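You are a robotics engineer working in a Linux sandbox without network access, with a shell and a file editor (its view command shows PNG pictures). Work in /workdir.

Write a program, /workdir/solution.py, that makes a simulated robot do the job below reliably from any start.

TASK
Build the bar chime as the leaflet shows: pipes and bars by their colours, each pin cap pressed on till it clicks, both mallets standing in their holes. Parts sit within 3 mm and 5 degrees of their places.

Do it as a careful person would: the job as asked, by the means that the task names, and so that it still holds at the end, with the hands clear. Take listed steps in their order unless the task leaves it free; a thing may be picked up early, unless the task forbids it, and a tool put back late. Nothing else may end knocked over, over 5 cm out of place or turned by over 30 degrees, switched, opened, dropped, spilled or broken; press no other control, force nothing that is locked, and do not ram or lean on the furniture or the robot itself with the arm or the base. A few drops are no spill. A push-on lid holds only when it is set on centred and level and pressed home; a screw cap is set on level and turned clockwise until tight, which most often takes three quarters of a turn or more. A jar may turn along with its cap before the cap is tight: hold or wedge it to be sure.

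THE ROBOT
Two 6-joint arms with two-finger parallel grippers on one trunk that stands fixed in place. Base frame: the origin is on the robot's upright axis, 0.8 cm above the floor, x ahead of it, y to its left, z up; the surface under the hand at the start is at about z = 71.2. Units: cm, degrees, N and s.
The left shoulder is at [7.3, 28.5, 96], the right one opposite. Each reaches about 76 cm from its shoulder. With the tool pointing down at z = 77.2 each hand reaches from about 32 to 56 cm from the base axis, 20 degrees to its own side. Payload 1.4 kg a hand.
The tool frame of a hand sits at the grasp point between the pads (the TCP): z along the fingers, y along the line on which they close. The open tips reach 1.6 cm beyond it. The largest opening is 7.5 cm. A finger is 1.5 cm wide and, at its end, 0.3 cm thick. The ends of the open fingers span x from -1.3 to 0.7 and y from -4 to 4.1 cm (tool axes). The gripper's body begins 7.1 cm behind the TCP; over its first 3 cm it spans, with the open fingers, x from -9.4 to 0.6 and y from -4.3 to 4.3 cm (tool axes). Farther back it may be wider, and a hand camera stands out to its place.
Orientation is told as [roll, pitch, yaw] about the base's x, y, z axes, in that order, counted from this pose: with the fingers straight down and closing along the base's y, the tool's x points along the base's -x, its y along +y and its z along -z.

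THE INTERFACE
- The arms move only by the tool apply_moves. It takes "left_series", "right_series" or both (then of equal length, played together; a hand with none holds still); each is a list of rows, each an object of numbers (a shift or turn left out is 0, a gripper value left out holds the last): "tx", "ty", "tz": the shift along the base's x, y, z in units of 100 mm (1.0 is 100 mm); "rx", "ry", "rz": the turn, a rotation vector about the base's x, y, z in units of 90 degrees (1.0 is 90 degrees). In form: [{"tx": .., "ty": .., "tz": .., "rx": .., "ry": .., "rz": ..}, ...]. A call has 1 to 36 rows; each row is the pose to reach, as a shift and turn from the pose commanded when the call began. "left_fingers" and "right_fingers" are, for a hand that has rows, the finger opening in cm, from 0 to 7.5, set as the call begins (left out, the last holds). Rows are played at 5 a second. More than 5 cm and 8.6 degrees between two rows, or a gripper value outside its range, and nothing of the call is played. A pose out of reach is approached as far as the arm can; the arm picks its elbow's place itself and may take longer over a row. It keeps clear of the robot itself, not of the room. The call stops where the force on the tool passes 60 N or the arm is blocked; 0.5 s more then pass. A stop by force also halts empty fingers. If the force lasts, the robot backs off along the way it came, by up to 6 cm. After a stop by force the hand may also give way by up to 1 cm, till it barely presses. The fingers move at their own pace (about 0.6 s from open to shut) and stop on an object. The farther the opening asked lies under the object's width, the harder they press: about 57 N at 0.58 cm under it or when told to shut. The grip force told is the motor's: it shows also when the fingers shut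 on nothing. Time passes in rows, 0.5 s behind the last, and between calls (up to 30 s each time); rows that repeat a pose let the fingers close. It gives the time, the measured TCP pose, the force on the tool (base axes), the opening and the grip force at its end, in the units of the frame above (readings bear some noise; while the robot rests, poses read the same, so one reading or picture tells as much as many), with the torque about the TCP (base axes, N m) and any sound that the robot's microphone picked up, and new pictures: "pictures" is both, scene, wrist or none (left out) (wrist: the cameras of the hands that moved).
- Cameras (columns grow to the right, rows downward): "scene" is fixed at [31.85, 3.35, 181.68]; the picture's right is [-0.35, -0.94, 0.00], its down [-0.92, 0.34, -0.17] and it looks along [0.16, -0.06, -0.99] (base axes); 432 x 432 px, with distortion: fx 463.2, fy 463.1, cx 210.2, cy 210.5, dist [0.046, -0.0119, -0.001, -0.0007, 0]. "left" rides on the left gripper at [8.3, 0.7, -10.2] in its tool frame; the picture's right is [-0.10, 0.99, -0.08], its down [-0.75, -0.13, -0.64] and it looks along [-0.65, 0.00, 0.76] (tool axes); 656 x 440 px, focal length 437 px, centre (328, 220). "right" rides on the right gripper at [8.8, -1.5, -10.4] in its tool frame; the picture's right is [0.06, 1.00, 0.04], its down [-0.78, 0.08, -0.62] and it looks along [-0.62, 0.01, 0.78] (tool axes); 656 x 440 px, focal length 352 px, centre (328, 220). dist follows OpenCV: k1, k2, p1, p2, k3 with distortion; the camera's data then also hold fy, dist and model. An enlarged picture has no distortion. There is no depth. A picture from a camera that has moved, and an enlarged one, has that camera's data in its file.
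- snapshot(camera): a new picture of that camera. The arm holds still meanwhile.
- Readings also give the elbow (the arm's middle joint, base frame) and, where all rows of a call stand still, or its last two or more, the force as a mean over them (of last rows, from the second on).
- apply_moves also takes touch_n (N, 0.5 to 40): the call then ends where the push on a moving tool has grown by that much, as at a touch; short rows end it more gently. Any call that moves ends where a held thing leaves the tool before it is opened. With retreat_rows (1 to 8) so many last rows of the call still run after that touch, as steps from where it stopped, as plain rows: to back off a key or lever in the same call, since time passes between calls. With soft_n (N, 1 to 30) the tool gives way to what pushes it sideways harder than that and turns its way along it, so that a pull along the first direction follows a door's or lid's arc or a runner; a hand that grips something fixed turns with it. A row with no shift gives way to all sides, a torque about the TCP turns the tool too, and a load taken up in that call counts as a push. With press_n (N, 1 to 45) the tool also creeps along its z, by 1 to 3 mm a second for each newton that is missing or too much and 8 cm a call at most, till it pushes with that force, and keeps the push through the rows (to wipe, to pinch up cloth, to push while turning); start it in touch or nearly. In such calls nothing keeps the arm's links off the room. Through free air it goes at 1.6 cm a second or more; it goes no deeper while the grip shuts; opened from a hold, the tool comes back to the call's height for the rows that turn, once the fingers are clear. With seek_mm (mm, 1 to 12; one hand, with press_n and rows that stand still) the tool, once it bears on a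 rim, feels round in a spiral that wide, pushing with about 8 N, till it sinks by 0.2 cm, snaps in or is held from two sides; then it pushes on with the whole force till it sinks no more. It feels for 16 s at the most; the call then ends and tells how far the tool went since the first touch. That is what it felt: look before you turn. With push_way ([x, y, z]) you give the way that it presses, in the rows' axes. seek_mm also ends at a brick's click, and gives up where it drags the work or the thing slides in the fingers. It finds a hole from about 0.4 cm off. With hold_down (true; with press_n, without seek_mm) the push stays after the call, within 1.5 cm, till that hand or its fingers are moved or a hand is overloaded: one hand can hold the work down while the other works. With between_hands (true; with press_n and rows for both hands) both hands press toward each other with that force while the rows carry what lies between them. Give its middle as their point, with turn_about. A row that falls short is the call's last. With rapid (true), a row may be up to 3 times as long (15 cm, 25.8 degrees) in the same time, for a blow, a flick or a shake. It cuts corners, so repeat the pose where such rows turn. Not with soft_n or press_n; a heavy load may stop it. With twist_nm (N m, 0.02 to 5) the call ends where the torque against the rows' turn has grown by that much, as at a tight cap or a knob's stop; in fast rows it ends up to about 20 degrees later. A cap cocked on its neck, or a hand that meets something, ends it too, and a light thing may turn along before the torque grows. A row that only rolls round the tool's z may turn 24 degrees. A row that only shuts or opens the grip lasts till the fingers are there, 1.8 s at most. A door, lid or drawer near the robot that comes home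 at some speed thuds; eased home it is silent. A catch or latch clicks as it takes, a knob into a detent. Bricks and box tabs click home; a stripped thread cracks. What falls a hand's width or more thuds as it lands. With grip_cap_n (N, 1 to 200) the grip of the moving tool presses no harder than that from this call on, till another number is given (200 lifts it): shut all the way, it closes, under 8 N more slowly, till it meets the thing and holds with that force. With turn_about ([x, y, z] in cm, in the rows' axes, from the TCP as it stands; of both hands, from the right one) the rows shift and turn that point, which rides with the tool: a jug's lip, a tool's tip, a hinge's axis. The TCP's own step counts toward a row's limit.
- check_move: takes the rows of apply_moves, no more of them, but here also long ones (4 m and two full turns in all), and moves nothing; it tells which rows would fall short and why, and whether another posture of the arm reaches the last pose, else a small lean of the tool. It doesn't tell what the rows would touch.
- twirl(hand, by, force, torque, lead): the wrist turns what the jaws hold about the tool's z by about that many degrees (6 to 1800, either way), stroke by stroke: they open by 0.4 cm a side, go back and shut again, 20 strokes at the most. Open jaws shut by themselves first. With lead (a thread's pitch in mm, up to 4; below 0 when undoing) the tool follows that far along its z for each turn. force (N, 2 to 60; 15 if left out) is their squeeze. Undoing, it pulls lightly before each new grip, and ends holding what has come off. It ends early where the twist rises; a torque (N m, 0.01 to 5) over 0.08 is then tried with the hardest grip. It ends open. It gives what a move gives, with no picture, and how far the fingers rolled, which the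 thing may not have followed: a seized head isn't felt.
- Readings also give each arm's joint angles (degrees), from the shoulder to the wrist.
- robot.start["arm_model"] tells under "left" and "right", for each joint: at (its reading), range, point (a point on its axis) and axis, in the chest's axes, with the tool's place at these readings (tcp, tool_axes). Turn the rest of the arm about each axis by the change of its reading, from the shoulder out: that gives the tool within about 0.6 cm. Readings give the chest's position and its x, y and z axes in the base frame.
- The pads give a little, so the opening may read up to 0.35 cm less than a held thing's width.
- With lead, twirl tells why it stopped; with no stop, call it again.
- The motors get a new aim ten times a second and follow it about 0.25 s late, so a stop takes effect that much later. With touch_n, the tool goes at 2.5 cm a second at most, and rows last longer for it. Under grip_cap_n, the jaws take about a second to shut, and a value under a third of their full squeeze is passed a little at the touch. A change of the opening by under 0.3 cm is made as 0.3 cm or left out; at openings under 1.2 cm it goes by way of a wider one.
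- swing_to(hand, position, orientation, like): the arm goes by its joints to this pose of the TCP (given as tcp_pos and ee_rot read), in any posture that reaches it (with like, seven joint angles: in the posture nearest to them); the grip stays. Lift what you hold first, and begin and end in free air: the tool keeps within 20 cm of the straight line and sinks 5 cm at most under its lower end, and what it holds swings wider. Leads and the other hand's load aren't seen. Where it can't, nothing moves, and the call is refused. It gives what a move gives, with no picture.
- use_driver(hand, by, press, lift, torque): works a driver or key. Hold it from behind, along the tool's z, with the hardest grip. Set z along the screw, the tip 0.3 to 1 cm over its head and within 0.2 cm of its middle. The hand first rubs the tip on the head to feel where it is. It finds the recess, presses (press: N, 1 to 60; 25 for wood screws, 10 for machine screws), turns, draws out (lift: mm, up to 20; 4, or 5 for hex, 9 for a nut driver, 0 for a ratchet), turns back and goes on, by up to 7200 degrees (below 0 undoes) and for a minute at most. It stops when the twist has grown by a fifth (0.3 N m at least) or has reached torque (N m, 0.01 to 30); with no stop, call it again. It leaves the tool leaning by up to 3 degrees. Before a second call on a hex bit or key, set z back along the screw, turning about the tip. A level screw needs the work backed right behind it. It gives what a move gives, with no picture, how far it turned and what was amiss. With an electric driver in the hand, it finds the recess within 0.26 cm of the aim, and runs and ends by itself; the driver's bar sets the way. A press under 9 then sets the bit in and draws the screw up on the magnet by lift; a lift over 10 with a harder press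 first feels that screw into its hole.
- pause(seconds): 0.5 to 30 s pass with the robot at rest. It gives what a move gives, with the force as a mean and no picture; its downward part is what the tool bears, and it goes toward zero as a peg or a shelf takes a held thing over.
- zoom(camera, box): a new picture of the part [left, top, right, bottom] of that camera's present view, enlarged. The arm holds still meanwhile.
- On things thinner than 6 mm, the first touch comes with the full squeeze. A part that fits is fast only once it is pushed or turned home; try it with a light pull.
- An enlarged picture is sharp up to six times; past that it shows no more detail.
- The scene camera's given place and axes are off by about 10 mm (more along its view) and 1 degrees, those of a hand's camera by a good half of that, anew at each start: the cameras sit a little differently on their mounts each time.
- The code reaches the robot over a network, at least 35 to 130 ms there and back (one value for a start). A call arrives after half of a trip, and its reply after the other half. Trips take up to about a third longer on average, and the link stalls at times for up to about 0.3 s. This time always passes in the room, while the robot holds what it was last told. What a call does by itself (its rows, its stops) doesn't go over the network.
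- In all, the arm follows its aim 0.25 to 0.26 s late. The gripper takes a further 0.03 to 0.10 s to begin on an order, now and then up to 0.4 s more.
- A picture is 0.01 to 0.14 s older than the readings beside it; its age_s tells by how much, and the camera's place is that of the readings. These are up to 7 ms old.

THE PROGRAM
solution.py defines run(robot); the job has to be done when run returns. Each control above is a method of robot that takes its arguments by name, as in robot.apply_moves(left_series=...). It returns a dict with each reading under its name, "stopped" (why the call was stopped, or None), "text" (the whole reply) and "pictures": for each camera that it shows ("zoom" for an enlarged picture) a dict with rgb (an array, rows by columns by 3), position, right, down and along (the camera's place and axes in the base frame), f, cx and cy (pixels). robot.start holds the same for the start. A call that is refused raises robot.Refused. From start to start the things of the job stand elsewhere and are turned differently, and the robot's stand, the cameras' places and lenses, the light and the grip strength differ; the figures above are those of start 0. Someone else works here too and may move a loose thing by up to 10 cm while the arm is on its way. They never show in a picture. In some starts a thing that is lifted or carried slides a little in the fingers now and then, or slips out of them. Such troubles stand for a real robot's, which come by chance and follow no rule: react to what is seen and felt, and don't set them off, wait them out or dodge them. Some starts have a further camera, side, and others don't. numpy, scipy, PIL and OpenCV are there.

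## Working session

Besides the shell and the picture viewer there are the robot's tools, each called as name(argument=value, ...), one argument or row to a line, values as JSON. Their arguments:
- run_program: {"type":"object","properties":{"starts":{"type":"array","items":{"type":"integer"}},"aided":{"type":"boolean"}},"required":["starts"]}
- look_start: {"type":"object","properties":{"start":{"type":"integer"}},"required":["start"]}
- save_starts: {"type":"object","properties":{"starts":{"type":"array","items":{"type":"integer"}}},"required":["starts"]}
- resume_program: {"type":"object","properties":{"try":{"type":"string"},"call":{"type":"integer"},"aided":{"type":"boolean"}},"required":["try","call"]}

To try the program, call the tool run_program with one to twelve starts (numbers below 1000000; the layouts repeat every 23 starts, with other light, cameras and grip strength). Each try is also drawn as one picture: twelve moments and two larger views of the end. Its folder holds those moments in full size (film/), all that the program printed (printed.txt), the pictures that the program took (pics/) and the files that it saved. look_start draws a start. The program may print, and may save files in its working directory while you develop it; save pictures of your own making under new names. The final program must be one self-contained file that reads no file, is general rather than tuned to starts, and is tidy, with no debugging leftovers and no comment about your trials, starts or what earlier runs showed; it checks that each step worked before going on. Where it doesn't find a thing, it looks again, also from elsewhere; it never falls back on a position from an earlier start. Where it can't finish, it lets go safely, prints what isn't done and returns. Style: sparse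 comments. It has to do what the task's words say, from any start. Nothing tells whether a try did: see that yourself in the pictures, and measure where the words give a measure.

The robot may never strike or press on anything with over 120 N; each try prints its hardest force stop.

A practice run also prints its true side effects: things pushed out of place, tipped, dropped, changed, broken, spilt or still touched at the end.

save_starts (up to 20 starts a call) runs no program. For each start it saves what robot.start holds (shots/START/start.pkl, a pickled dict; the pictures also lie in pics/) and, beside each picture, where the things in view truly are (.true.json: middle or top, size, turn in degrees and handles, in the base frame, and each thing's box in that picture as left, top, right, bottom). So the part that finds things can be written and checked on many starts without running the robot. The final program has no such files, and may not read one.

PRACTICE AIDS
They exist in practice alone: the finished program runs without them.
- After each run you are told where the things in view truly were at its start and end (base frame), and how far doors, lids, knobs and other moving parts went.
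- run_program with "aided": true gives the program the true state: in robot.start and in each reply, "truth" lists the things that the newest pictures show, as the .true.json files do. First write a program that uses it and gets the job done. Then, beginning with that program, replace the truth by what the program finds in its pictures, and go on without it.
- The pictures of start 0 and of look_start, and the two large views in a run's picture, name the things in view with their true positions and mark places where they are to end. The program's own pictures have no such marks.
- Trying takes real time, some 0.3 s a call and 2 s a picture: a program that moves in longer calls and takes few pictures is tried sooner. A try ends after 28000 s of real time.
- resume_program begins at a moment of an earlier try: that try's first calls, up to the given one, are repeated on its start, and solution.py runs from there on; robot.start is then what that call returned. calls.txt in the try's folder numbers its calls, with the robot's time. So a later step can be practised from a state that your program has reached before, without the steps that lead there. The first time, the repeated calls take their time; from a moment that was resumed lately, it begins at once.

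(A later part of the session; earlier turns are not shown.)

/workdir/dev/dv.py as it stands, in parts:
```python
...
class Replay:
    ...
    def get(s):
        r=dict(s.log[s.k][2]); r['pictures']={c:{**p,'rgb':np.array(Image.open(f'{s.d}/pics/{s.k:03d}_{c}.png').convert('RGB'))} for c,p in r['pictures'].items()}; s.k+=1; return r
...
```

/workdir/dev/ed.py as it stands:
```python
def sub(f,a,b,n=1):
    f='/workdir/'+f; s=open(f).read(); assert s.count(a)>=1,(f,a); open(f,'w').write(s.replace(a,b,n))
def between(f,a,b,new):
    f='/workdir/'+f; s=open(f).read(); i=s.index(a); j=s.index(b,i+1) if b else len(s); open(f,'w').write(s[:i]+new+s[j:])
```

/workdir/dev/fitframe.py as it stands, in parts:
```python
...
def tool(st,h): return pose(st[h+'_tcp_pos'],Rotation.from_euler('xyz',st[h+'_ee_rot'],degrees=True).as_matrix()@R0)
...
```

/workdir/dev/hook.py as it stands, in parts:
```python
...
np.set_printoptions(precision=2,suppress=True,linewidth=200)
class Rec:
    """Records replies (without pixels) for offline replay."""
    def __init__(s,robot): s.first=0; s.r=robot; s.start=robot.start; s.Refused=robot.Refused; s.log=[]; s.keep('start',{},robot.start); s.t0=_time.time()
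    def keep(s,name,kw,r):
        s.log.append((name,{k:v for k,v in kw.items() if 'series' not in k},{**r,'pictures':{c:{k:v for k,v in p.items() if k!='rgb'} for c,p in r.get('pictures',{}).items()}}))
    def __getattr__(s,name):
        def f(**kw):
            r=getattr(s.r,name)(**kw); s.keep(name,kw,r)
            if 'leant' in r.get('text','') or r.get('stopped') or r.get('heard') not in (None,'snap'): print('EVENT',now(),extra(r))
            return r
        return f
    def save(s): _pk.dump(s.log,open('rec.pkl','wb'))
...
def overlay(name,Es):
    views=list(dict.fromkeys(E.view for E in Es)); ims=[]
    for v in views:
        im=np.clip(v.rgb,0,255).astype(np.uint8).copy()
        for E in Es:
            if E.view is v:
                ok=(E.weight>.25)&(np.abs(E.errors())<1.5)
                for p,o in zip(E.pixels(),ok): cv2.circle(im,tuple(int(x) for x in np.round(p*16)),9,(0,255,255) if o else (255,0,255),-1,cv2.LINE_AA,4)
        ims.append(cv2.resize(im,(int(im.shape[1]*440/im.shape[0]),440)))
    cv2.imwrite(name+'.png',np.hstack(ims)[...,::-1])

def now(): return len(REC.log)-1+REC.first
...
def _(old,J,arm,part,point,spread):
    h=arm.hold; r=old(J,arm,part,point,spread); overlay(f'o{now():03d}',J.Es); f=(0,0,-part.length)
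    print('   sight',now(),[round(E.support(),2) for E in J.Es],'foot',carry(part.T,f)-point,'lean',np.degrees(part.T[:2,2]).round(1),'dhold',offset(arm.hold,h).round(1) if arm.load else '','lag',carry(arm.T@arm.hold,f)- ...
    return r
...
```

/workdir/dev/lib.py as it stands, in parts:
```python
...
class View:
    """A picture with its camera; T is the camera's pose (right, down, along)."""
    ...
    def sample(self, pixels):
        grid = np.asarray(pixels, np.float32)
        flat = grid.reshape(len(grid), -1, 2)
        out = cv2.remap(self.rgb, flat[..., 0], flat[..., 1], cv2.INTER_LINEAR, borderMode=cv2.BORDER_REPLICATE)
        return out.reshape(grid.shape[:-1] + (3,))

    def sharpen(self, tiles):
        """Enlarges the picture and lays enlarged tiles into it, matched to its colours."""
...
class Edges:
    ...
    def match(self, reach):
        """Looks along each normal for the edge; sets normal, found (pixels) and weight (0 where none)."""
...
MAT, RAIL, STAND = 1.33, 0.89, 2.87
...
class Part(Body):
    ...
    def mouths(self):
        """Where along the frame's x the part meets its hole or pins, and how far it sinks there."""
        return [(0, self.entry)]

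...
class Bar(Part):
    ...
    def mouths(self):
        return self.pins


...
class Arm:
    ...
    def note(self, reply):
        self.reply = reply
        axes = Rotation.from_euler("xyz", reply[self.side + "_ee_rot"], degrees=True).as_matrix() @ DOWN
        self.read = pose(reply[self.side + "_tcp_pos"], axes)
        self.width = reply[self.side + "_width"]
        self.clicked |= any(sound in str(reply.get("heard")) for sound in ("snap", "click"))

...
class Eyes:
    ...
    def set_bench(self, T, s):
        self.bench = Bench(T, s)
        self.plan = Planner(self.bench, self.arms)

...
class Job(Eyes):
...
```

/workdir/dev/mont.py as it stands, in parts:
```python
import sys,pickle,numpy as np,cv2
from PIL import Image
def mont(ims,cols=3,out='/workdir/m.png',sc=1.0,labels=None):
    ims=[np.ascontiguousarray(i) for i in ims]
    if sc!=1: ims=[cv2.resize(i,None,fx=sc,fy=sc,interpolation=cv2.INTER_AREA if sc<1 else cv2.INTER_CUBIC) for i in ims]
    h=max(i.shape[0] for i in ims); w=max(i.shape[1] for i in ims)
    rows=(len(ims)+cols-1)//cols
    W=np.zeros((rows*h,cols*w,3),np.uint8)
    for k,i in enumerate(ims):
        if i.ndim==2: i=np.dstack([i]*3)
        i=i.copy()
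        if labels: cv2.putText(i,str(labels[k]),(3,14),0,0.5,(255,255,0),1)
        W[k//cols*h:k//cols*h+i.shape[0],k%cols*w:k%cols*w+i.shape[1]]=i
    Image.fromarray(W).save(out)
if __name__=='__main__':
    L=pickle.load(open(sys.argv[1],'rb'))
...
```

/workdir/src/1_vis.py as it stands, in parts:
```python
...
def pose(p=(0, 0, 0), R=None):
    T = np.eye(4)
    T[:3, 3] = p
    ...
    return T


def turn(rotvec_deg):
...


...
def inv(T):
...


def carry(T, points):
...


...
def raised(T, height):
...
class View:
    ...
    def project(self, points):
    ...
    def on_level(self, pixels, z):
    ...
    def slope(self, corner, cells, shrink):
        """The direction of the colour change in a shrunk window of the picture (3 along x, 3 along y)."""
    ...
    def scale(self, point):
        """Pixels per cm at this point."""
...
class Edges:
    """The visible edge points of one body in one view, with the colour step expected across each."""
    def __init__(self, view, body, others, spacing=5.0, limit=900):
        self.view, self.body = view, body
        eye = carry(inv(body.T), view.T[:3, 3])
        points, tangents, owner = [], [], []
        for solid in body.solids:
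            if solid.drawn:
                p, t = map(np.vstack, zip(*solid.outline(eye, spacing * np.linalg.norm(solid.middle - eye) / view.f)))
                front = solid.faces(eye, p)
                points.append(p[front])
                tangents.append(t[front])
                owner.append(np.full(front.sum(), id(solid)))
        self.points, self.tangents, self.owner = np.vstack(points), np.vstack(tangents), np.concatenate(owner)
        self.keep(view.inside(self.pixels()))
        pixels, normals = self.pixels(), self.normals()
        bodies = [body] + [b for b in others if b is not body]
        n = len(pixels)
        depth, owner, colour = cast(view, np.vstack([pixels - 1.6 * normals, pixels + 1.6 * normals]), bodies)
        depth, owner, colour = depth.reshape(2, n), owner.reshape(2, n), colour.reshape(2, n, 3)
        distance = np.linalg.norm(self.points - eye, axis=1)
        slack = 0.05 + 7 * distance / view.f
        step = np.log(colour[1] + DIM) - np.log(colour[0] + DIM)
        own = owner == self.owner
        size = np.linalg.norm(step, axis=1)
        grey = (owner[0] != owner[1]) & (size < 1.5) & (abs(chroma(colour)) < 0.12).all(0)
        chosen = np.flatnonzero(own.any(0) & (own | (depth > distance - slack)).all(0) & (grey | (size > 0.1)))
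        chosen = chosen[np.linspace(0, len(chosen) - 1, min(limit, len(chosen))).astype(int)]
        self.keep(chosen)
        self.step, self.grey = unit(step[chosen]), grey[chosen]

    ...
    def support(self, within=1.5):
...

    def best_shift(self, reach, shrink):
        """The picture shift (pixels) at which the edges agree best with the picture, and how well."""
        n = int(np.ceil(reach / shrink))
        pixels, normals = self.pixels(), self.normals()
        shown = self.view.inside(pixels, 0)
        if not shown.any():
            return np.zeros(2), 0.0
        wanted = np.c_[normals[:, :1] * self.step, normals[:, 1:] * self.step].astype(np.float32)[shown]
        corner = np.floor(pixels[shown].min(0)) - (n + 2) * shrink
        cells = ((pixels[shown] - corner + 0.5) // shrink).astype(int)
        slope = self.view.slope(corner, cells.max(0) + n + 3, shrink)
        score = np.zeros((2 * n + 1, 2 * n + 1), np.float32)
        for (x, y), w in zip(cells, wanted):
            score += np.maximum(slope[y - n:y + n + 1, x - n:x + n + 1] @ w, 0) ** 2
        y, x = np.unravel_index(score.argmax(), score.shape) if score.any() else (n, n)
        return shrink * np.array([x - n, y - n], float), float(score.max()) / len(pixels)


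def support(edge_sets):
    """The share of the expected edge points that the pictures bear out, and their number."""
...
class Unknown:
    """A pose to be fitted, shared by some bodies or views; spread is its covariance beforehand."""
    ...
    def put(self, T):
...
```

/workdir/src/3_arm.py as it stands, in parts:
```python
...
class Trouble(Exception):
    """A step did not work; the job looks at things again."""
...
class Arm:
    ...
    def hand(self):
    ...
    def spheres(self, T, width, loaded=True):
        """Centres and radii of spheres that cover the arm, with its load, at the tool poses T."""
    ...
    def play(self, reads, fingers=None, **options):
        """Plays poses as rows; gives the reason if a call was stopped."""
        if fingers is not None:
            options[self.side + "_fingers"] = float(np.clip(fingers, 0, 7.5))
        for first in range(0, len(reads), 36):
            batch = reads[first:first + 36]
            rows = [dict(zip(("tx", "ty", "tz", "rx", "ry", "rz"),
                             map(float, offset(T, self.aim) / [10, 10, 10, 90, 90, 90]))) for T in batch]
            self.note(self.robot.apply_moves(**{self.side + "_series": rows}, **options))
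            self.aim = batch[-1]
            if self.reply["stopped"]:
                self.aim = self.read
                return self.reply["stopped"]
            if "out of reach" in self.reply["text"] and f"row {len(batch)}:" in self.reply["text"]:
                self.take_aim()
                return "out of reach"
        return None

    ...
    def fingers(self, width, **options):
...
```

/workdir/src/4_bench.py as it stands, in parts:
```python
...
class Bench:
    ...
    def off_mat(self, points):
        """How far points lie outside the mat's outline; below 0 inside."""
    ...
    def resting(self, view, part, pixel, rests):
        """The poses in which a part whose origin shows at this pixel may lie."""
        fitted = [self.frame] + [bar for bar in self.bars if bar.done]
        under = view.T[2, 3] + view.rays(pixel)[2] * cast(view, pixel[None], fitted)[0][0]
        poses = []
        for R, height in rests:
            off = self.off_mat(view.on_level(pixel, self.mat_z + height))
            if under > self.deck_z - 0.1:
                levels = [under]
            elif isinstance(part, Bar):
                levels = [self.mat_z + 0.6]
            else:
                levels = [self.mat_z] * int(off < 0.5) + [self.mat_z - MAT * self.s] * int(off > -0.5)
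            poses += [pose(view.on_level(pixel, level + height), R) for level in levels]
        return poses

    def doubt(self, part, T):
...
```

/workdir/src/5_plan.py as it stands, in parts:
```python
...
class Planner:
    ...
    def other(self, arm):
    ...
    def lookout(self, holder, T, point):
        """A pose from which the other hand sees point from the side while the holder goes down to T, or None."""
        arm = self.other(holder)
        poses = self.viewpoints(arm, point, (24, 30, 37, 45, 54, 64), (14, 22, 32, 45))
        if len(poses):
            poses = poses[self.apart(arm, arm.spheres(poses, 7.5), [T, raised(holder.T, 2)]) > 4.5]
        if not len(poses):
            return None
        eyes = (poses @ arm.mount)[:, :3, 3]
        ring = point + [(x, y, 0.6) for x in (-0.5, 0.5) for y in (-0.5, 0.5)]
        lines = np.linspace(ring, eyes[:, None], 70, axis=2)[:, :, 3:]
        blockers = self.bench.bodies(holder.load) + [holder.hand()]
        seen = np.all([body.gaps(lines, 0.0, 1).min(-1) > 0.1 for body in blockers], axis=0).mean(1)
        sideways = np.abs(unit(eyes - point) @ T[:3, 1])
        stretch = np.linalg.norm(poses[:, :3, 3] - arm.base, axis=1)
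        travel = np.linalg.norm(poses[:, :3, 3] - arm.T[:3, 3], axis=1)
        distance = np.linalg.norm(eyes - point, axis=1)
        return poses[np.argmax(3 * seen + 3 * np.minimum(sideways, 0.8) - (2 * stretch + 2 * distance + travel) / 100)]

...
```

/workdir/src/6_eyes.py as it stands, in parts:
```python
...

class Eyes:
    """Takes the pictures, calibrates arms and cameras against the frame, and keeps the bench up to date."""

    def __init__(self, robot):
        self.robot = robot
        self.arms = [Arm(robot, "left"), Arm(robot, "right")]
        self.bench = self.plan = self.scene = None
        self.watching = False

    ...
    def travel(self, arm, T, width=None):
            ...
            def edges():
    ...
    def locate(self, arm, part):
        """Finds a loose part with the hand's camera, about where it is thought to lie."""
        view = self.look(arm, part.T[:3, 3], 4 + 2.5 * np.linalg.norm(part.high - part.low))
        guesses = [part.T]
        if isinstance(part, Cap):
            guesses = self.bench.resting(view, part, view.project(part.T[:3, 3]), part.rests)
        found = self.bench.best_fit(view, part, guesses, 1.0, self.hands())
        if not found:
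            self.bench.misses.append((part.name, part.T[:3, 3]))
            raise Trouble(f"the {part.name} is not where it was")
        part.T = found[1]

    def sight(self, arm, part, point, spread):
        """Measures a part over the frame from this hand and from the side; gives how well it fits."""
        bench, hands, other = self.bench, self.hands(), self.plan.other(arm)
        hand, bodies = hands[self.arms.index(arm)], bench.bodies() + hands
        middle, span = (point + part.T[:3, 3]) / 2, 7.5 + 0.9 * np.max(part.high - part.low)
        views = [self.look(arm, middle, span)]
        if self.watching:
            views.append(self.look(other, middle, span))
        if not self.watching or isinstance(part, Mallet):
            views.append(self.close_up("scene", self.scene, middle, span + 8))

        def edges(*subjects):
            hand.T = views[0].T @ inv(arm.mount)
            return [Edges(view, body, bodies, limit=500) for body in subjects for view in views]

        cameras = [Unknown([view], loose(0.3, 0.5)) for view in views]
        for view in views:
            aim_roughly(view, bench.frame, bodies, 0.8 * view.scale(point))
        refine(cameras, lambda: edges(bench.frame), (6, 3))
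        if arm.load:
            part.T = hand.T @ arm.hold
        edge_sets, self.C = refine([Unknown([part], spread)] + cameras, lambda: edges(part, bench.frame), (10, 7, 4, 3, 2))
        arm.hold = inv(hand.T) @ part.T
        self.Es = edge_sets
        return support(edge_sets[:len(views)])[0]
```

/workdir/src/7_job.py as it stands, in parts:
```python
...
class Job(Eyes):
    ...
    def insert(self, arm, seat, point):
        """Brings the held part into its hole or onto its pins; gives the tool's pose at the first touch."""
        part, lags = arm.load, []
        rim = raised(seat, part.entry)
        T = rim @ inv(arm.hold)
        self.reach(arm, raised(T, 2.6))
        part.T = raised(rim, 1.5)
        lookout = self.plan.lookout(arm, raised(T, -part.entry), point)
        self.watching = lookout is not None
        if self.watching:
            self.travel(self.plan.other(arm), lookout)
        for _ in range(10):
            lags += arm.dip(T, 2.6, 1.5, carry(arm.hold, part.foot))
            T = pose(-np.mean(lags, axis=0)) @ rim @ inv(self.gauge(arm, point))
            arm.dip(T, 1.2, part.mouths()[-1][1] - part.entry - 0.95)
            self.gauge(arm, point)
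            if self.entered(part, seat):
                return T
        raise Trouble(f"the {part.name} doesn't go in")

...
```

View /workdir/dev/m.png

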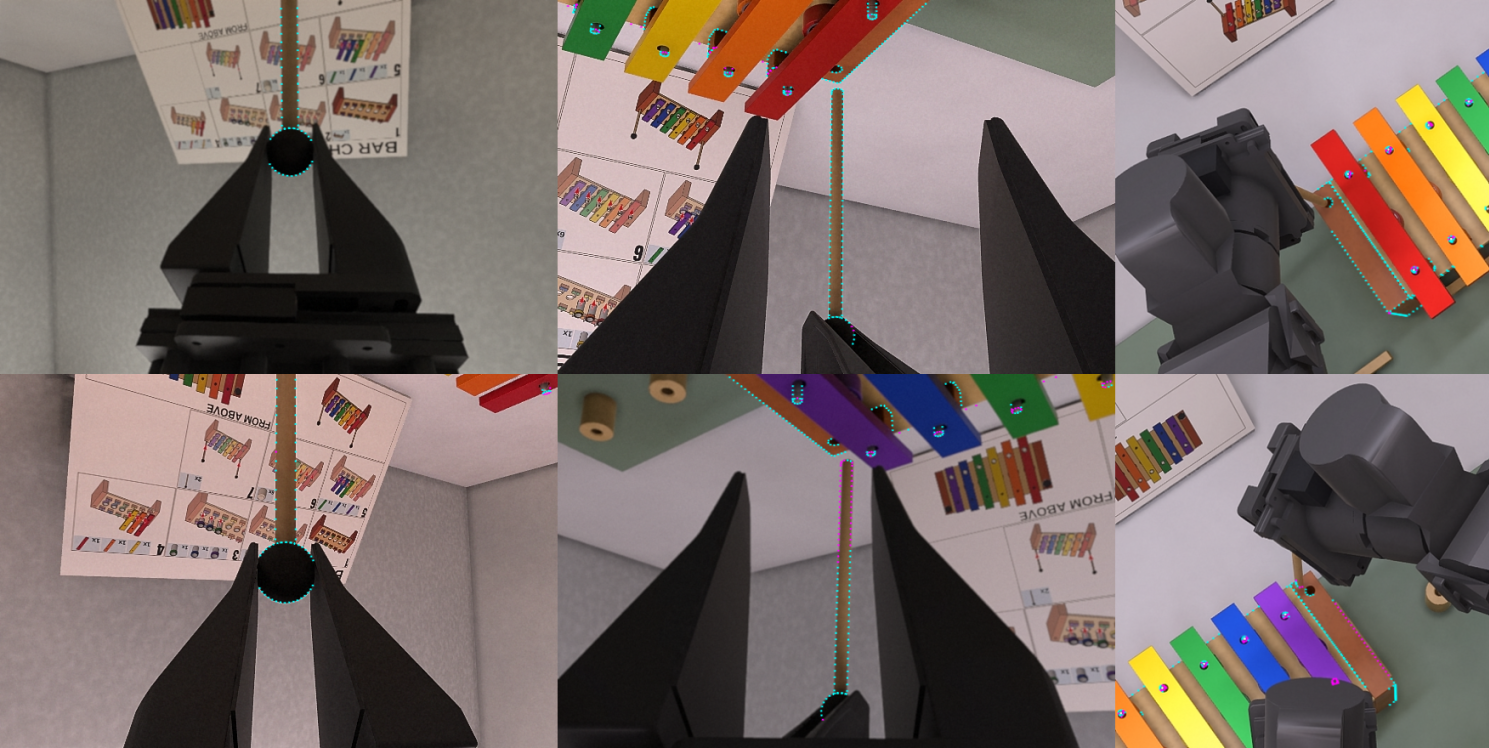

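```bash
cd /workdir && cat > /tmp/e.py <<'EOF'
import sys; sys.path.insert(0,'/workdir/dev')
from ed import *
sub('src/3_arm.py','f"row {len(batch)}:" in','f" {len(batch)} (row" in')
sub('src/1_vis.py','''    def best_shift(self, reach, shrink):''','''    def expected_slopes(self):
        normals = self.normals()
        return np.c_[normals[:, :1] * self.step, normals[:, 1:] * self.step].astype(np.float32)

    def agreement(self, poses, shrink):
        """How well the edges agree with the picture for each of these poses of the body."""
        pixels = self.view.project(self.points @ poses[:, :3, :3].swapaxes(1, 2) + poses[:, None, :3, 3])
        cells = self.view.size // shrink
        x, y = np.moveaxis(((pixels + 0.5) // shrink).clip(0, cells - 1).astype(int), -1, 0)
        along = np.einsum("pnc,nc->pn", self.view.slope(np.zeros(2), cells, shrink)[y, x], self.expected_slopes())
        return np.sum(np.maximum(along, 0) ** 2, axis=1)

    def best_shift(self, reach, shrink):''')
sub('src/1_vis.py','''        pixels, normals = self.pixels(), self.normals()
        shown =''','''        pixels = self.pixels()
        shown =''')
sub('src/1_vis.py','''        wanted = np.c_[normals[:, :1] * self.step, normals[:, 1:] * self.step].astype(np.float32)[shown]
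''','')
sub('src/1_vis.py','zip(cells, wanted)','zip(cells, self.expected_slopes()[shown])')
between('src/6_eyes.py','''        if arm.load:
            part.T = hand.T @ arm.hold''',None,'''        expected, eyes = hand.T @ arm.hold if arm.load else part.T, [view.T for view in views]

        def fit(start):
            part.T = start
            for camera, T in zip(cameras, eyes):
                camera.put(T)
            edge_sets, _ = refine([Unknown([part], spread)] + cameras, lambda: edges(part, bench.frame), (10, 7, 4, 3, 2))
            return support(edge_sets[:len(views)])[0], part.T, inv(hand.T) @ part.T

        fits = [fit(expected)]
        if fits[0][0] < 0.85:
            part.T, poses = expected, slid(expected, hand.T, part)
            scores = sum(Edges(view, part, bodies, limit=90).agreement(poses, 1 + int(view.scale(point) / 14)) for view in views)
            fits += [fit(poses[k]) for k in np.argsort(-scores)[:2]]
        share, part.T, arm.hold = max(fits, key=lambda f: f[0] + 0.04 * (f is fits[0]))
        return share
''')
sub('src/6_eyes.py','''class Eyes:''','''def slid(T, tool, part):
    """Poses to which a part at T may have slid and turned between the fingers."""
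    rng = np.random.default_rng(0)
    sizes = (0.25, 0.1, 0.25, 0.6, 10, 0) if isinstance(part, Mallet) else (0.8, 0.1, 0.6, 0.5, 10, 0.5)
    steps = rng.normal(size=(8000, 6)) * sizes * rng.uniform(0.2, 1, (8000, 1))
    poses = np.tile(T, (len(steps), 1, 1))
    poses[:, :3, 3] += steps[:, :3] @ tool[:3, :3].T
    poses[:, :3, :3] = turn(steps[:, 3:] @ tool[:3, :3].T) @ T[:3, :3]
    return poses


class Eyes:''')
between('src/4_bench.py','''            off = self.off_mat(view.on_level(pixel, self.mat_z + height))''','''        return poses
''','''            on_mat, on_table = (view.on_level(pixel, self.mat_z + height - dip) for dip in (0, MAT * self.s))
            if under > self.deck_z - 0.1:
                points = [view.on_level(pixel, under + height)]
            elif isinstance(part, Bar):
                points = [view.on_level(pixel, self.mat_z + 0.7 + height)]
            else:
                points = [on_mat] * int(self.off_mat(on_mat) < 0.4) + [on_table] * int(self.off_mat(on_table) > 0.2)
            poses += [pose(point, R) for point in points or [on_table]]
''')
sub('src/6_eyes.py','''            guesses = self.bench.resting(view, part, view.project(part.T[:3, 3]), part.rests)
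''','''            x, y, z = carry(part.T, part.spheres[0, :3])
            guesses = [pose((x, y, z - part.width / 2 + height), R) for R, height in part.rests]
''')
sub('src/7_job.py','''        lookout = self.plan.lookout(arm, raised(T, -part.entry), point)
        self.watching = lookout is not None
        if self.watching:
            self.travel(self.plan.other(arm), lookout)
        for _ in range(10):''','''        self.watch(arm, raised(T, -part.entry), point)
        for _ in range(12):''')
sub('src/6_eyes.py','''    def sight(self''','''    def watch(self, holder, T, point):
        """Sends the other hand to look at point from the side, if it can get there."""
        try:
            self.travel(self.plan.other(holder), self.plan.lookout(holder, T, point))
            self.watching = True
        except Trouble:
            self.watching = False

    def sight(self''')
sub('src/5_plan.py','goes down to T, or None."""','goes down to T."""')
sub('src/5_plan.py','''        if not len(poses):
            return None''','''        if not len(poses):
            raise Trouble("no place to look from")''')
sub('src/7_job.py','part.mouths()[-1][1] - part.entry - 0.95','float(part.mouths()[-1][1]) - part.entry - 0.95')
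# hook: log to file, grab edges from refine
sub('dev/hook.py','class Rec:','''_print=print
def print(*a,**k):
    with open('log.txt','a') as f: _print(*a,file=f,**k)
    if str(a[0]).startswith(('Not in','The bar','Stopped','calls','Traceback')): _print(*a)
_refine=refine; _ES=[]
def refine(u,*a):
    r=_refine(u,*a); _ES.append((u[0].T,r[0],[x.T for x in u],u)); del _ES[:-4]; return r
class Rec:''')
sub('dev/hook.py',"overlay(f'o{now():03d}',J.Es); f=","k=[i for i,e in enumerate(_ES) if e[0] is part.T][0]; _,J.Es,Ts,U=_ES[k]; [x.put(T) for x,T in zip(U,Ts)]; alt='ALT' if k and _ES[k-1][3][0].things[0] is part else ''; overlay(f'o{now():03d}',J.Es); f=")
sub('dev/hook.py',"print('   sight',now(),","print('   sight',now(),alt,")
sub('dev/hook.py',"cv2.imwrite(name+'.png'","cv2.imwrite(name+'.jpg'")
EOF
python /tmp/e.py; ./build.sh dev/hook.py dev/full.py; python -c "import solution"; df -h . | tail -1; du -sh runs/020_start9
```

```text
/dev/vda        252G  2.5G   79G   3% /
150M	runs/020_start9
```

run_program(
  starts=[1,2,3,4,8,10],
)

```text
start 1: the program ran to its end; ended at 890 s after 523 calls; force stops 0; side effects: none; picture: runs/023_start1/film.png
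truly, at the start (base frame, cm): red collared pipe middle [46.1, -18.8, 76.3], turned 72.0 degrees; red tone bar middle [42.0, 34.2, 73.9], turned -90.0 degrees; orange collared pipe middle [49.1, -28.6, 75.8], turned -24.0 degrees; orange tone bar middle [42.0, 45.7, 73.9], turned -90.0 degrees; yellow collared pipe middle [52.8, -11.3, 75.4], turned 1.0 degrees; yellow tone bar middle [41.9, 28.5, 73.9], turned -90.0 degrees; green collared pipe middle [39.9, -21.3, 74.9], turned 30.0 degrees; green tone bar middle [42.0, 40.0, 73.9], turned -90.0 degrees; blue collared pipe middle [43.5, -24.2, 74.7], turned -110.0 degrees; blue tone bar middle [40.9, 6.4, 73.9], turned 180.0 degrees; purple collared pipe middle [45.9, -7.6, 74.3], turned -105.0 degrees; purple tone bar middle [35.7, 7.2, 73.9], turned 176.0 degrees; chime mallet middle [54.6, -16.9, 81.4], turned -90.0 degrees; chime mallet middle [54.6, -25.7, 81.4], turned -90.0 degrees; pin cap middle [30.4, -4.1, 71.8], turned -16.0 degrees; pin cap middle [35.5, -6.1, 73.2], turned 59.0 degrees
truly, at the end (base frame, cm): red collared pipe middle [55.7, 18.3, 77.9], turned 103.0 degrees; red tone bar middle [55.7, 18.3, 82.5], turned -90.0 degrees; orange tone bar middle [55.7, 14.2, 82.5], turned -90.0 degrees; yellow tone bar middle [55.7, 9.9, 82.5], turned -90.0 degrees; green tone bar middle [55.6, 5.6, 82.5], turned -90.0 degrees; blue collared pipe middle [55.7, 1.3, 79.6], turned -60.0 degrees; blue tone bar middle [55.7, 1.3, 82.5], turned 90.0 degrees; purple tone bar middle [55.6, -2.8, 82.5], turned 90.0 degrees; chime mallet middle [54.6, -16.9, 81.4], turned -90.0 degrees; chime mallet middle [54.6, -25.7, 81.4], turned -90.0 degrees; pin cap middle [30.4, -4.1, 71.8], turned -16.0 degrees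; pin cap middle [35.5, -6.1, 73.2], turned 59.0 degrees; pin cap middle [29.0, -15.9, 71.8], turned -108.0 degrees; pin cap middle [36.6, -23.2, 73.2], turned 144.0 degrees; pin cap middle [38.7, -26.8, 73.2], turned -11.0 degrees; pin cap middle [35.9, -31.7, 73.2], turned -6.0 degrees
Not in place: pin cap, pin cap, pin cap, pin cap, pin cap, pin cap, mallet, mallet.
calls 524 real 1085 cpu 182 MB 357

start 2: the program ran to its end; ended at 1363 s after 757 calls; force stops 0; side effects: none; picture: runs/023_start2/film.png
truly, at the start (base frame, cm): red collared pipe middle [51.0, -33.5, 77.2], turned -75.0 degrees; red tone bar middle [48.3, 30.1, 74.9], turned -98.0 degrees; orange collared pipe middle [48.4, -17.2, 76.8], turned -75.0 degrees; orange tone bar middle [50.0, 41.0, 74.9], turned -98.0 degrees; yellow collared pipe middle [38.9, -30.7, 76.4], turned -25.0 degrees; yellow tone bar middle [47.5, 24.7, 74.9], turned -98.0 degrees; green collared pipe middle [42.7, -24.7, 76.0], turned -130.0 degrees; green tone bar middle [49.2, 35.5, 74.9], turned -98.0 degrees; blue collared pipe middle [43.3, -10.0, 75.7], turned -106.0 degrees; blue tone bar middle [43.2, 4.6, 74.9], turned 164.0 degrees; purple collared pipe middle [39.6, -19.8, 75.3], turned -47.0 degrees; purple tone bar middle [39.4, 8.0, 74.9], turned 169.0 degrees; chime mallet middle [53.3, -20.3, 82.1], turned -98.0 degrees; chime mallet middle [52.1, -28.7, 82.1], turned -98.0 degrees; pin cap middle [36.4, -5.6, 74.3], turned -174.0 degrees; pin cap middle [28.1, -11.0, 72.9], turned 131.0 degrees
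truly, at the end (base frame, cm): red collared pipe middle [59.2, 13.0, 78.9], turned 46.0 degrees; red tone bar middle [59.2, 13.0, 83.3], turned -99.0 degrees; orange collared pipe middle [58.7, 9.0, 79.3], turned -92.0 degrees; orange tone bar middle [58.7, 9.0, 83.3], turned -98.0 degrees; yellow collared pipe middle [58.1, 5.0, 79.7], turned -20.0 degrees; yellow tone bar middle [58.1, 5.0, 83.3], turned -99.0 degrees; green collared pipe middle [57.4, 0.9, 80.1], turned -81.0 degrees; green tone bar middle [57.5, 0.9, 83.3], turned -98.0 degrees; blue collared pipe middle [56.8, -3.1, 80.4], turned -85.0 degrees; blue tone bar middle [56.9, -3.0, 83.3], turned 82.0 degrees; purple collared pipe middle [56.3, -7.1, 80.8], turned -11.0 degrees; purple tone bar middle [56.3, -7.1, 83.3], turned 82.0 degrees; chime mallet middle [53.3, -20.3, 82.1], turned -98.0 degrees; chime mallet middle [52.1, -28.7, 82.1], turned -98.0 degrees; pin cap middle [54.1, 13.8, 84.4], turned -133.0 degrees; pin cap middle [53.8, 9.7, 84.4], turned 166.0 degrees
Not in place: pin cap, pin cap, mallet, mallet.
calls 758 real 1522 cpu 196 MB 335

start 3: the program ran to its end; ended at 677 s after 436 calls; force stops 0; side effects: none; picture: runs/023_start3/film.png
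truly, at the start (base frame, cm): red collared pipe middle [47.5, -22.8, 76.2], turned 5.0 degrees; red tone bar middle [40.6, 38.3, 73.9], turned -86.0 degrees; orange collared pipe middle [52.1, -18.2, 75.8], turned -79.0 degrees; orange tone bar middle [39.9, 49.2, 73.9], turned -86.0 degrees; yellow collared pipe middle [48.6, -5.8, 75.4], turned 173.0 degrees; yellow tone bar middle [40.9, 32.9, 73.9], turned -86.0 degrees; green collared pipe middle [43.5, -11.0, 74.9], turned 53.0 degrees; green tone bar middle [40.2, 43.7, 73.9], turned -86.0 degrees; blue collared pipe middle [43.3, -21.7, 74.7], turned -120.0 degrees; blue tone bar middle [35.0, 10.2, 73.7], turned -158.0 degrees; purple collared pipe middle [41.1, -6.5, 74.3], turned 119.0 degrees; purple tone bar middle [41.1, 15.4, 73.9], turned -158.0 degrees; chime mallet middle [55.9, -9.3, 81.0], turned -86.0 degrees; chime mallet middle [56.4, -17.4, 81.0], turned -86.0 degrees; pin cap middle [34.1, 2.6, 73.3], turned -18.0 degrees; pin cap middle [33.2, -9.5, 72.0], turned 139.0 degrees
truly, at the end (base frame, cm): red collared pipe middle [54.6, 24.1, 77.8], turned 38.0 degrees; red tone bar middle [54.6, 24.2, 82.1], turned -86.0 degrees; orange collared pipe middle [54.8, 20.1, 78.2], turned -94.0 degrees; orange tone bar middle [39.9, 49.2, 73.9], turned -86.0 degrees; yellow collared pipe middle [55.2, 16.1, 78.6], turned -179.0 degrees; yellow tone bar middle [40.9, 32.9, 73.9], turned -86.0 degrees; green collared pipe middle [55.5, 12.1, 79.1], turned 37.0 degrees; green tone bar middle [40.2, 43.7, 73.9], turned -86.0 degrees; blue collared pipe middle [55.6, 8.1, 79.3], turned -136.0 degrees; blue tone bar middle [35.0, 10.2, 73.7], turned -158.0 degrees; purple collared pipe middle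 [55.9, 4.1, 79.7], turned 108.0 degrees; purple tone bar middle [41.1, 15.4, 73.9], turned -158.0 degrees; chime mallet middle [55.9, -9.2, 81.0], turned -86.0 degrees; chime mallet middle [56.4, -17.4, 81.0], turned -86.0 degrees; pin cap middle [34.1, 2.6, 73.3], turned -18.0 degrees; pin cap middle [33.2, -9.5, 72.0], turned 139.0 degrees
Not in place: orange bar, yellow bar, green bar, blue bar, purple bar, pin cap, pin cap, pin cap, pin cap, pin cap, pin cap, mallet, mallet.
calls 437 real 749 cpu 156 MB 362

start 4: the program ran to its end; ended at 446 s after 295 calls; force stops 0; side effects: none; picture: runs/023_start4/film.png
truly, at the start (base frame, cm): red collared pipe middle [45.9, -22.7, 76.5], turned 28.0 degrees; red tone bar middle [35.1, 30.1, 74.2], turned -75.0 degrees; orange collared pipe middle [45.3, -15.1, 76.1], turned -167.0 degrees; orange tone bar middle [32.3, 40.6, 74.2], turned -75.0 degrees; yellow collared pipe middle [54.0, -18.3, 75.7], turned 143.0 degrees; yellow tone bar middle [36.5, 24.8, 74.2], turned -75.0 degrees; green collared pipe middle [49.8, -15.8, 75.2], turned -9.0 degrees; green tone bar middle [33.7, 35.3, 74.2], turned -75.0 degrees; blue collared pipe middle [55.8, -29.8, 75.0], turned 52.0 degrees; blue tone bar middle [34.7, 4.7, 74.2], turned -159.0 degrees; purple collared pipe middle [50.2, -26.5, 74.6], turned 167.0 degrees; purple tone bar middle [41.3, 4.6, 74.2], turned 13.0 degrees; chime mallet middle [59.4, -13.8, 81.3], turned -75.0 degrees; chime mallet middle [61.6, -22.1, 81.4], turned -75.0 degrees; pin cap middle [29.8, -10.1, 72.2], turned 108.0 degrees; pin cap middle [36.1, -18.7, 72.2], turned -139.0 degrees
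truly, at the end (base frame, cm): red collared pipe middle [51.8, 18.8, 78.1], turned 75.0 degrees; red tone bar middle [35.1, 30.1, 74.2], turned -75.0 degrees; orange collared pipe middle [45.3, -15.1, 76.1], turned -167.0 degrees; orange tone bar middle [32.3, 40.6, 74.2], turned -75.0 degrees; yellow collared pipe middle [54.0, -18.3, 75.7], turned 143.0 degrees; yellow tone bar middle [36.5, 24.8, 74.2], turned -75.0 degrees; green collared pipe middle [49.8, -15.8, 75.2], turned -9.0 degrees; green tone bar middle [33.7, 35.3, 74.2], turned -75.0 degrees; blue collared pipe middle [55.8, -29.8, 75.0], turned 51.0 degrees; blue tone bar middle [34.7, 4.7, 74.2], turned -159.0 degrees; purple collared pipe middle [50.2, -26.5, 74.6], turned 167.0 degrees; purple tone bar middle [41.3, 4.6, 74.2], turned 13.0 degrees; chime mallet middle [59.4, -13.8, 81.3], turned -75.0 degrees; chime mallet middle [61.5, -21.9, 81.3], turned -75.0 degrees; pin cap middle [29.8, -10.1, 72.2], turned 108.0 degrees; pin cap middle [36.1, -18.7, 72.2], turned -139.0 degrees
Not in place: orange pipe, yellow pipe, green pipe, blue pipe, purple pipe, red bar, orange bar, yellow bar, green bar, blue bar, purple bar, pin cap, pin cap, pin cap, pin cap, pin cap, pin cap, mallet, mallet.
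calls 296 real 537 cpu 187 MB 363

start 8: the program ran to its end; ended at 1002 s after 507 calls; force stops 0; side effects: chime board was pushed out of place; chime cap1 was dropped, not set down; picture: runs/023_start8/film.png
truly, at the start (base frame, cm): red collared pipe middle [49.1, -14.0, 76.3], turned -3.0 degrees; red tone bar middle [39.3, 32.4, 73.9], turned -86.0 degrees; orange collared pipe middle [49.9, -31.1, 75.8], turned 51.0 degrees; orange tone bar middle [38.6, 43.9, 73.9], turned -86.0 degrees; yellow collared pipe middle [43.5, -19.9, 75.4], turned 29.0 degrees; yellow tone bar middle [39.7, 26.7, 73.9], turned -86.0 degrees; green collared pipe middle [46.5, -24.5, 74.9], turned 117.0 degrees; green tone bar middle [38.9, 38.2, 73.9], turned -86.0 degrees; blue collared pipe middle [40.3, -17.1, 74.6], turned 85.0 degrees; blue tone bar middle [36.0, 5.1, 73.9], turned -173.0 degrees; purple collared pipe middle [43.4, -27.6, 74.2], turned -175.0 degrees; purple tone bar middle [40.2, 5.3, 73.9], turned -171.0 degrees; chime mallet middle [55.6, -18.2, 81.4], turned -86.0 degrees; chime mallet middle [56.2, -27.1, 81.4], turned -86.0 degrees; pin cap middle [30.2, -2.2, 71.7], turned -88.0 degrees; pin cap middle [34.6, -7.9, 73.2], turned -176.0 degrees
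truly, at the end (base frame, cm): red tone bar middle [65.0, 10.3, 82.2], turned -83.0 degrees; orange tone bar middle [65.5, 6.0, 82.2], turned -83.0 degrees; yellow tone bar middle [66.1, 1.8, 82.2], turned -83.0 degrees; green tone bar middle [66.6, -2.3, 82.2], turned -83.0 degrees; blue collared pipe middle [66.6, -6.7, 79.2], turned 109.0 degrees; blue tone bar middle [66.9, -6.6, 82.2], turned 97.0 degrees; purple collared pipe middle [67.2, -10.9, 79.6], turned -119.0 degrees; purple tone bar middle [64.5, -7.5, 83.4], turned 172.0 degrees; chime mallet middle [56.3, -26.6, 81.4], turned -84.0 degrees; chime mallet middle [57.1, -35.5, 81.4], turned -85.0 degrees; pin cap middle [50.3, 20.7, 73.1], turned 136.0 degrees; pin cap middle [35.0, -16.7, 73.2], turned -175.0 degrees; pin cap middle [35.8, -30.4, 73.2], turned -44.0 degrees; pin cap middle [38.5, -31.9, 73.2], turned 105.0 degrees; pin cap middle [35.0, -34.3, 73.2], turned -56.0 degrees; pin cap middle [41.3, -42.0, 73.2], turned 131.0 degrees
Not in place: pin cap, pin cap, pin cap, pin cap, pin cap, pin cap, mallet, mallet.
calls 508 real 1145 cpu 180 MB 287

start 10: the program ran to its end; ended at 1121 s after 617 calls; force stops 0; side effects: none; picture: runs/023_start10/film.png
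truly, at the start (base frame, cm): red collared pipe middle [48.6, -7.2, 77.0], turned 79.0 degrees; red tone bar middle [36.5, 38.7, 74.6], turned -85.0 degrees; orange collared pipe middle [45.4, -19.2, 76.5], turned 68.0 degrees; orange tone bar middle [35.5, 50.0, 74.6], turned -85.0 degrees; yellow collared pipe middle [39.2, -20.7, 76.1], turned -27.0 degrees; yellow tone bar middle [37.0, 33.1, 74.6], turned -85.0 degrees; green collared pipe middle [51.0, -22.9, 75.6], turned 102.0 degrees; green tone bar middle [36.0, 44.4, 74.6], turned -85.0 degrees; blue collared pipe middle [39.9, -15.3, 75.3], turned -92.0 degrees; blue tone bar middle [32.1, 9.1, 74.6], turned 13.0 degrees; purple collared pipe middle [37.0, -12.5, 75.0], turned 48.0 degrees; purple tone bar middle [38.3, 12.5, 74.6], turned 5.0 degrees; chime mallet middle [53.7, -10.6, 82.0], turned -85.0 degrees; chime mallet middle [54.5, -19.4, 82.0], turned -85.0 degrees; pin cap middle [27.5, 0.8, 72.5], turned 72.0 degrees; pin cap middle [28.4, -6.2, 72.5], turned -4.0 degrees
truly, at the end (base frame, cm): red collared pipe middle [51.5, 24.2, 78.6], turned 110.0 degrees; red tone bar middle [51.5, 24.2, 83.2], turned -85.0 degrees; orange collared pipe middle [51.8, 20.1, 79.1], turned 71.0 degrees; orange tone bar middle [52.0, 20.1, 83.2], turned -85.0 degrees; yellow collared pipe middle [52.2, 15.9, 79.4], turned -21.0 degrees; yellow tone bar middle [52.3, 15.8, 83.2], turned -85.0 degrees; green collared pipe middle [52.6, 11.7, 79.9], turned 172.0 degrees; green tone bar middle [52.8, 11.6, 83.2], turned -85.0 degrees; blue collared pipe middle [53.1, 7.5, 80.2], turned -92.0 degrees; blue tone bar middle [53.0, 7.6, 83.2], turned 95.0 degrees; purple collared pipe middle [53.4, 3.4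, 80.6], turned 68.0 degrees; purple tone bar middle [53.5, 3.2, 83.2], turned -85.0 degrees; chime mallet middle [53.7, -10.6, 82.0], turned -85.0 degrees; chime mallet middle [54.2, -19.7, 82.0], turned -83.0 degrees; pin cap middle [27.5, 0.8, 72.5], turned 72.0 degrees; pin cap middle [28.4, -6.2, 72.5], turned -4.0 degrees
Not in place: pin cap, pin cap, pin cap, pin cap, pin cap, pin cap, mallet, mallet.
calls 618 real 1235 cpu 299 MB 340
```

```bash
cd /workdir; cat > dev/s.py <<'EOF'
import sys,re,glob
for d in sorted(glob.glob(f'/workdir/runs/{sys.argv[1]}*'),key=lambda d:int(d.split('start')[-1])):
    out=[]; 
    for l in open(d+'/log.txt'):
        m=re.match(r'(\d+) (.*) (left|right) \((-?\d+), (\S+), (\S+)\) (relay)?',l)
        if m: w=m[2].split(); out.append(f"{m[1]}:{(w[0][0] if w[0] not in('pin','mallet') else '')+w[-1][0].upper()}{m[3][0]}{m[4]}"+('>' if m[7] else ''))
        elif l.startswith('   dip (1.2'): out[-1]+='.'
        elif l.startswith('   press'): f=re.findall(r"(-?\d+)\], '(\w*)'",l); out[-1]+='!'+next((a for a,b in f if b),'none')
        elif ' ALT ' in l: out[-1]+='~'
        elif l.startswith('Looking'): out.append('['+l[15:].strip().replace('the ','')+']')
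        elif l.startswith(('EVENT','Stopped','Traceback')): out.append('{'+l.strip()[:150]+'}')
        elif l.startswith(('The bar','Not in')): out.append('OK' if l[0]=='T' else 'FAIL')
    seen={}; res=[]
    for o in out:
        k=re.sub(r'^\d+:','',o); seen[k]=seen.get(k,0)+1
        if seen[k]<=3 or '.' in k and k[0]!='[': res.append(o)
    print(d.split('/')[-1],*res)
EOF
python dev/s.py 023
```

```text
023_start1 62:rPl39. 84:oPr52.. 115:yPr52. 137:gPr39... 175:bPr39... 213:pPr32. 235:rBl25. 257:oBl25. 279:yBl25. 302:gBl25. 330:bBr32. 353:pBr25~. [no grip reaches pin cap.] [no grip reaches pin cap.] [no grip reaches pin cap.] 416:Cl60 [pin cap is not where it was.] 446:Cl-12 449:Cl-45 [pin cap is not where it was.] 466:Cl-25 [pin cap is not where it was.] FAIL
023_start2 62:rPr0> 74:rPl32. 97:oPl45. 119:yPr52. 142:gPr39.. 172:bPl125> [blue pipe is not where it was.] 190:bPr32. 212:pPr32. 234:rBl32. 256:oBl25. 279:yBl32. 301:gBl32. 329:bBr32. 359:pBr25. [no grip reaches pin cap.] 397:Cl18.!26 423:Cl18.!30 451:Cl32.!31 479:Cr32 [pin cap is not where it was.] 497:Cr32..!25 531:Cr25 [pin cap is not in fingers.] 553:Cr25 [pin cap is not in fingers.] 574:Cr25 [pin cap is not where it was.] 591:Cr-25 [pin cap is not where it was.] 608:Cl25> 626:Cr-25 [pin cap is not in fingers.] FAIL
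023_start3 62:rPl52. 85:oPl52. 107:yPl25. 130:gPl25. 152:bPl39. 175:pPl125> [purple pipe is not where it was.] 192:pPl32~. 233:rBl10. 255:oBl18 [orange bar is not where it was.] 272:oBl18 [orange bar is not where it was.] 288:oBl18 [orange bar is not where it was.] FAIL
023_start4 62:rPl52.. 92:oPl125> [orange pipe is not where it was.] 111:oPl-12 [orange pipe is not where it was.] 129:oPl125> [orange pipe is not where it was.] 147:oPl-12 165:oPl125> 183:oPl-12 FAIL
023_start8 58:rPl39. 80:oPr52. 103:yPl39. 126:gPr39. 149:bPl32~. 172:pPr32. 195:rBl18. 217:oBl18. 259:yBl18. 281:gBl25. 303:bBr32. 326:pBr25. 348:Cl-45 [pin cap is not in fingers.] 365:Cl-45 [pin cap is not in fingers.] 381:Cr90 [pin cap is not where it was.] 395:Cl90> [pin cap is not where it was.] 407:Cl-45 {EVENT 408 ['stops so far: 1', 'stopped in row 24 (left hand): the arm was blocked (hand on something outside); the commanded pose is now the measured } [left arm: stopped in row 24 (left hand): arm was blocked (hand on something outside); commanded pose is now measured one.] 418:Cl70 422:Cl90> 425:Cr125> [right arm: out of reach.] 438:Cl70~.. {EVENT 471 ['stops so far: 2', 'stopped in row 5 (left hand): the arm was blocked (hand on something outside); the commanded pose is now the measured o}!none {EVENT 473 ['heard: thud', 'stops so far: 2']} [pin cap doesn't sit in its place.] 486:Cr-45> [pin cap is not where it was.] [no grip reaches pin cap.] [no grip reaches pin cap.] FAIL
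023_start10 72:rPl32. 95:oPl45. 117:yPl39~. 140:gPr45. 163:bPl25~. 186:pPl25 [purple pipe is not where it was.] 213:pPl25 [purple pipe is not where it was.] 240:pPl25~. 263:rBl10. 285:oBl18~. 307:yBl10. 329:gBl18. 351:bBl18. 373:pBr32. [no grip reaches pin cap.] 414:Cl70 [pin cap is not where it was.] 434:Cl70 [pin cap is not where it was.] 457:Cr10> [pin cap is not where it was.] 479:Cl90> [no free way for left arm.] [no grip reaches pin cap.] 516:Cl-45 539:Cl90> 559:Cl-45 579:Cl-45 599:Cl90> [no free way for left arm.] [no free way for left arm.] FAIL
```

```bash
cd /workdir && cat src/*.py > dev/lib.py && cat >> dev/dv.py <<'EOF'
import re,functools,os
@functools.cache
def rec(d): return pickle.load(open(f'/workdir/runs/{d}/rec.pkl','rb'))
def pic(d,k):
    (c,p),=rec(d)[k][2]['pictures'].items(); return View({**p,'rgb':np.array(Image.open(f'/workdir/runs/{d}/pics/{k:03d}_{c}.png').convert('RGB'))})
def surveys(d): return [int(x) for x in re.findall(r'^SURVEY (\d+)',open(f'/workdir/runs/{d}/log.txt').read(),re.M)]
def numbered(d,kind): return sorted(int(f.split('_')[-1][:-4]) for f in glob.glob(f'/workdir/runs/{d}/{kind}_*.pkl'))
def load(d,name):
    """Job in a saved state, replaying pictures from there."""
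    S=pickle.load(open(f'/workdir/runs/{d}/{name}.pkl','rb')); R=Replay('/workdir/runs/'+d); R.k=S.get('k',S['call']+1)
    J=Job(R); J.set_bench(S['F'],S['s']); J.scene=S['scene']; J.bench.unseen=[]
    for p,v in zip(J.bench.parts,S['parts']): p.T,p.done,p.seat=v
    last=next(l[2] for l in R.log[R.k-1::-1] if 'left_tcp_pos' in l[2])
    for i,(a,v) in enumerate(zip(J.arms,S['arms'])):
        a.zero,a.mount,a.aim,a.hold,k=v; a.load=None if k is None else J.bench.parts[k]; a.note(last)
        if 'reads' in S: a.read,a.width=S['reads'][i]
    return J,S
def mosaic(d,n):
    J,S=load(d,f'st_{n}'); k=n
    while not(rec(d)[k][0]=='snapshot' and rec(d)[k][1]['camera']=='scene'): k-=1
    e=k+1
    while e<=n and rec(d)[e][0]=='zoom' and rec(d)[e][1]['camera']=='scene': e+=1
    v=pic(d,k); v.sharpen([pic(d,j) for j in range(k+1,e)]); v.T=J.scene
    return J,v
def flat(v,B,Es=(),cell=.09,xr=(-37,11),yr=(-52,46),z=None):
    xs,ys=np.meshgrid(np.arange(xr[1],xr[0],-cell),np.arange(yr[1],yr[0],-cell),indexing='ij'); z=B.mat_z+1 if z is None else z
    im=np.clip(v.sample(v.project(carry(B.T,np.stack([xs,ys,0*xs+z-B.deck_z],-1)))),0,255).astype(np.uint8)
    for E in Es:
        if not len(E.points): continue
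        P=carry(inv(B.T),v.on_level(E.pixels(),z))
        for p in P: cv2.circle(im,(int((yr[1]-p[1])/cell*16),int((xr[1]-p[0])/cell*16)),6,(255,0,255),-1,cv2.LINE_AA,4)
    return im
EOF
cd dev && cat > a.py <<'EOF'
from dv import *
ims=[]
for d,k in (('023_start1',1),('023_start4',0),('023_start8',0),('023_start10',4)):
    J,v=mosaic(d,surveys(d)[k]); B=J.bench
    ims.append(flat(v,B,[Edges(v,p,[],3) for p in B.parts if p.T is not None and not p.done],cell=.105))
mont(ims,2)
EOF
python a.py
```

```text
Traceback (most recent call last):
  File "/workdir/dev/a.py", line 4, in <module>
    J,v=mosaic(d,surveys(d)[k]); B=J.bench
        ~~~~~~^^^^^^^^^^^^^^^^^
  File "/workdir/dev/dv.py", line 78, in mosaic
    v=pic(d,k); v.sharpen([pic(d,j) for j in range(k+1,e)]); v.T=J.scene
  File "/workdir/dev/dv.py", line 60, in pic
    (c,p),=rec(d)[k][2]['pictures'].items(); return View({**p,'rgb':np.array(Image.open(f'/workdir/runs/{d}/pics/{k:03d}_{c}.png').convert('RGB'))})
                                                                             ~~~~~~~~~~^^^^^^^^^^^^^^^^^^^^^^^^^^^^^^^^^^^^^^^^^^^
FileNotFoundError: [Errno 2] No such file or directory: '/workdir/runs/023_start1/pics/378_scene.png'
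```

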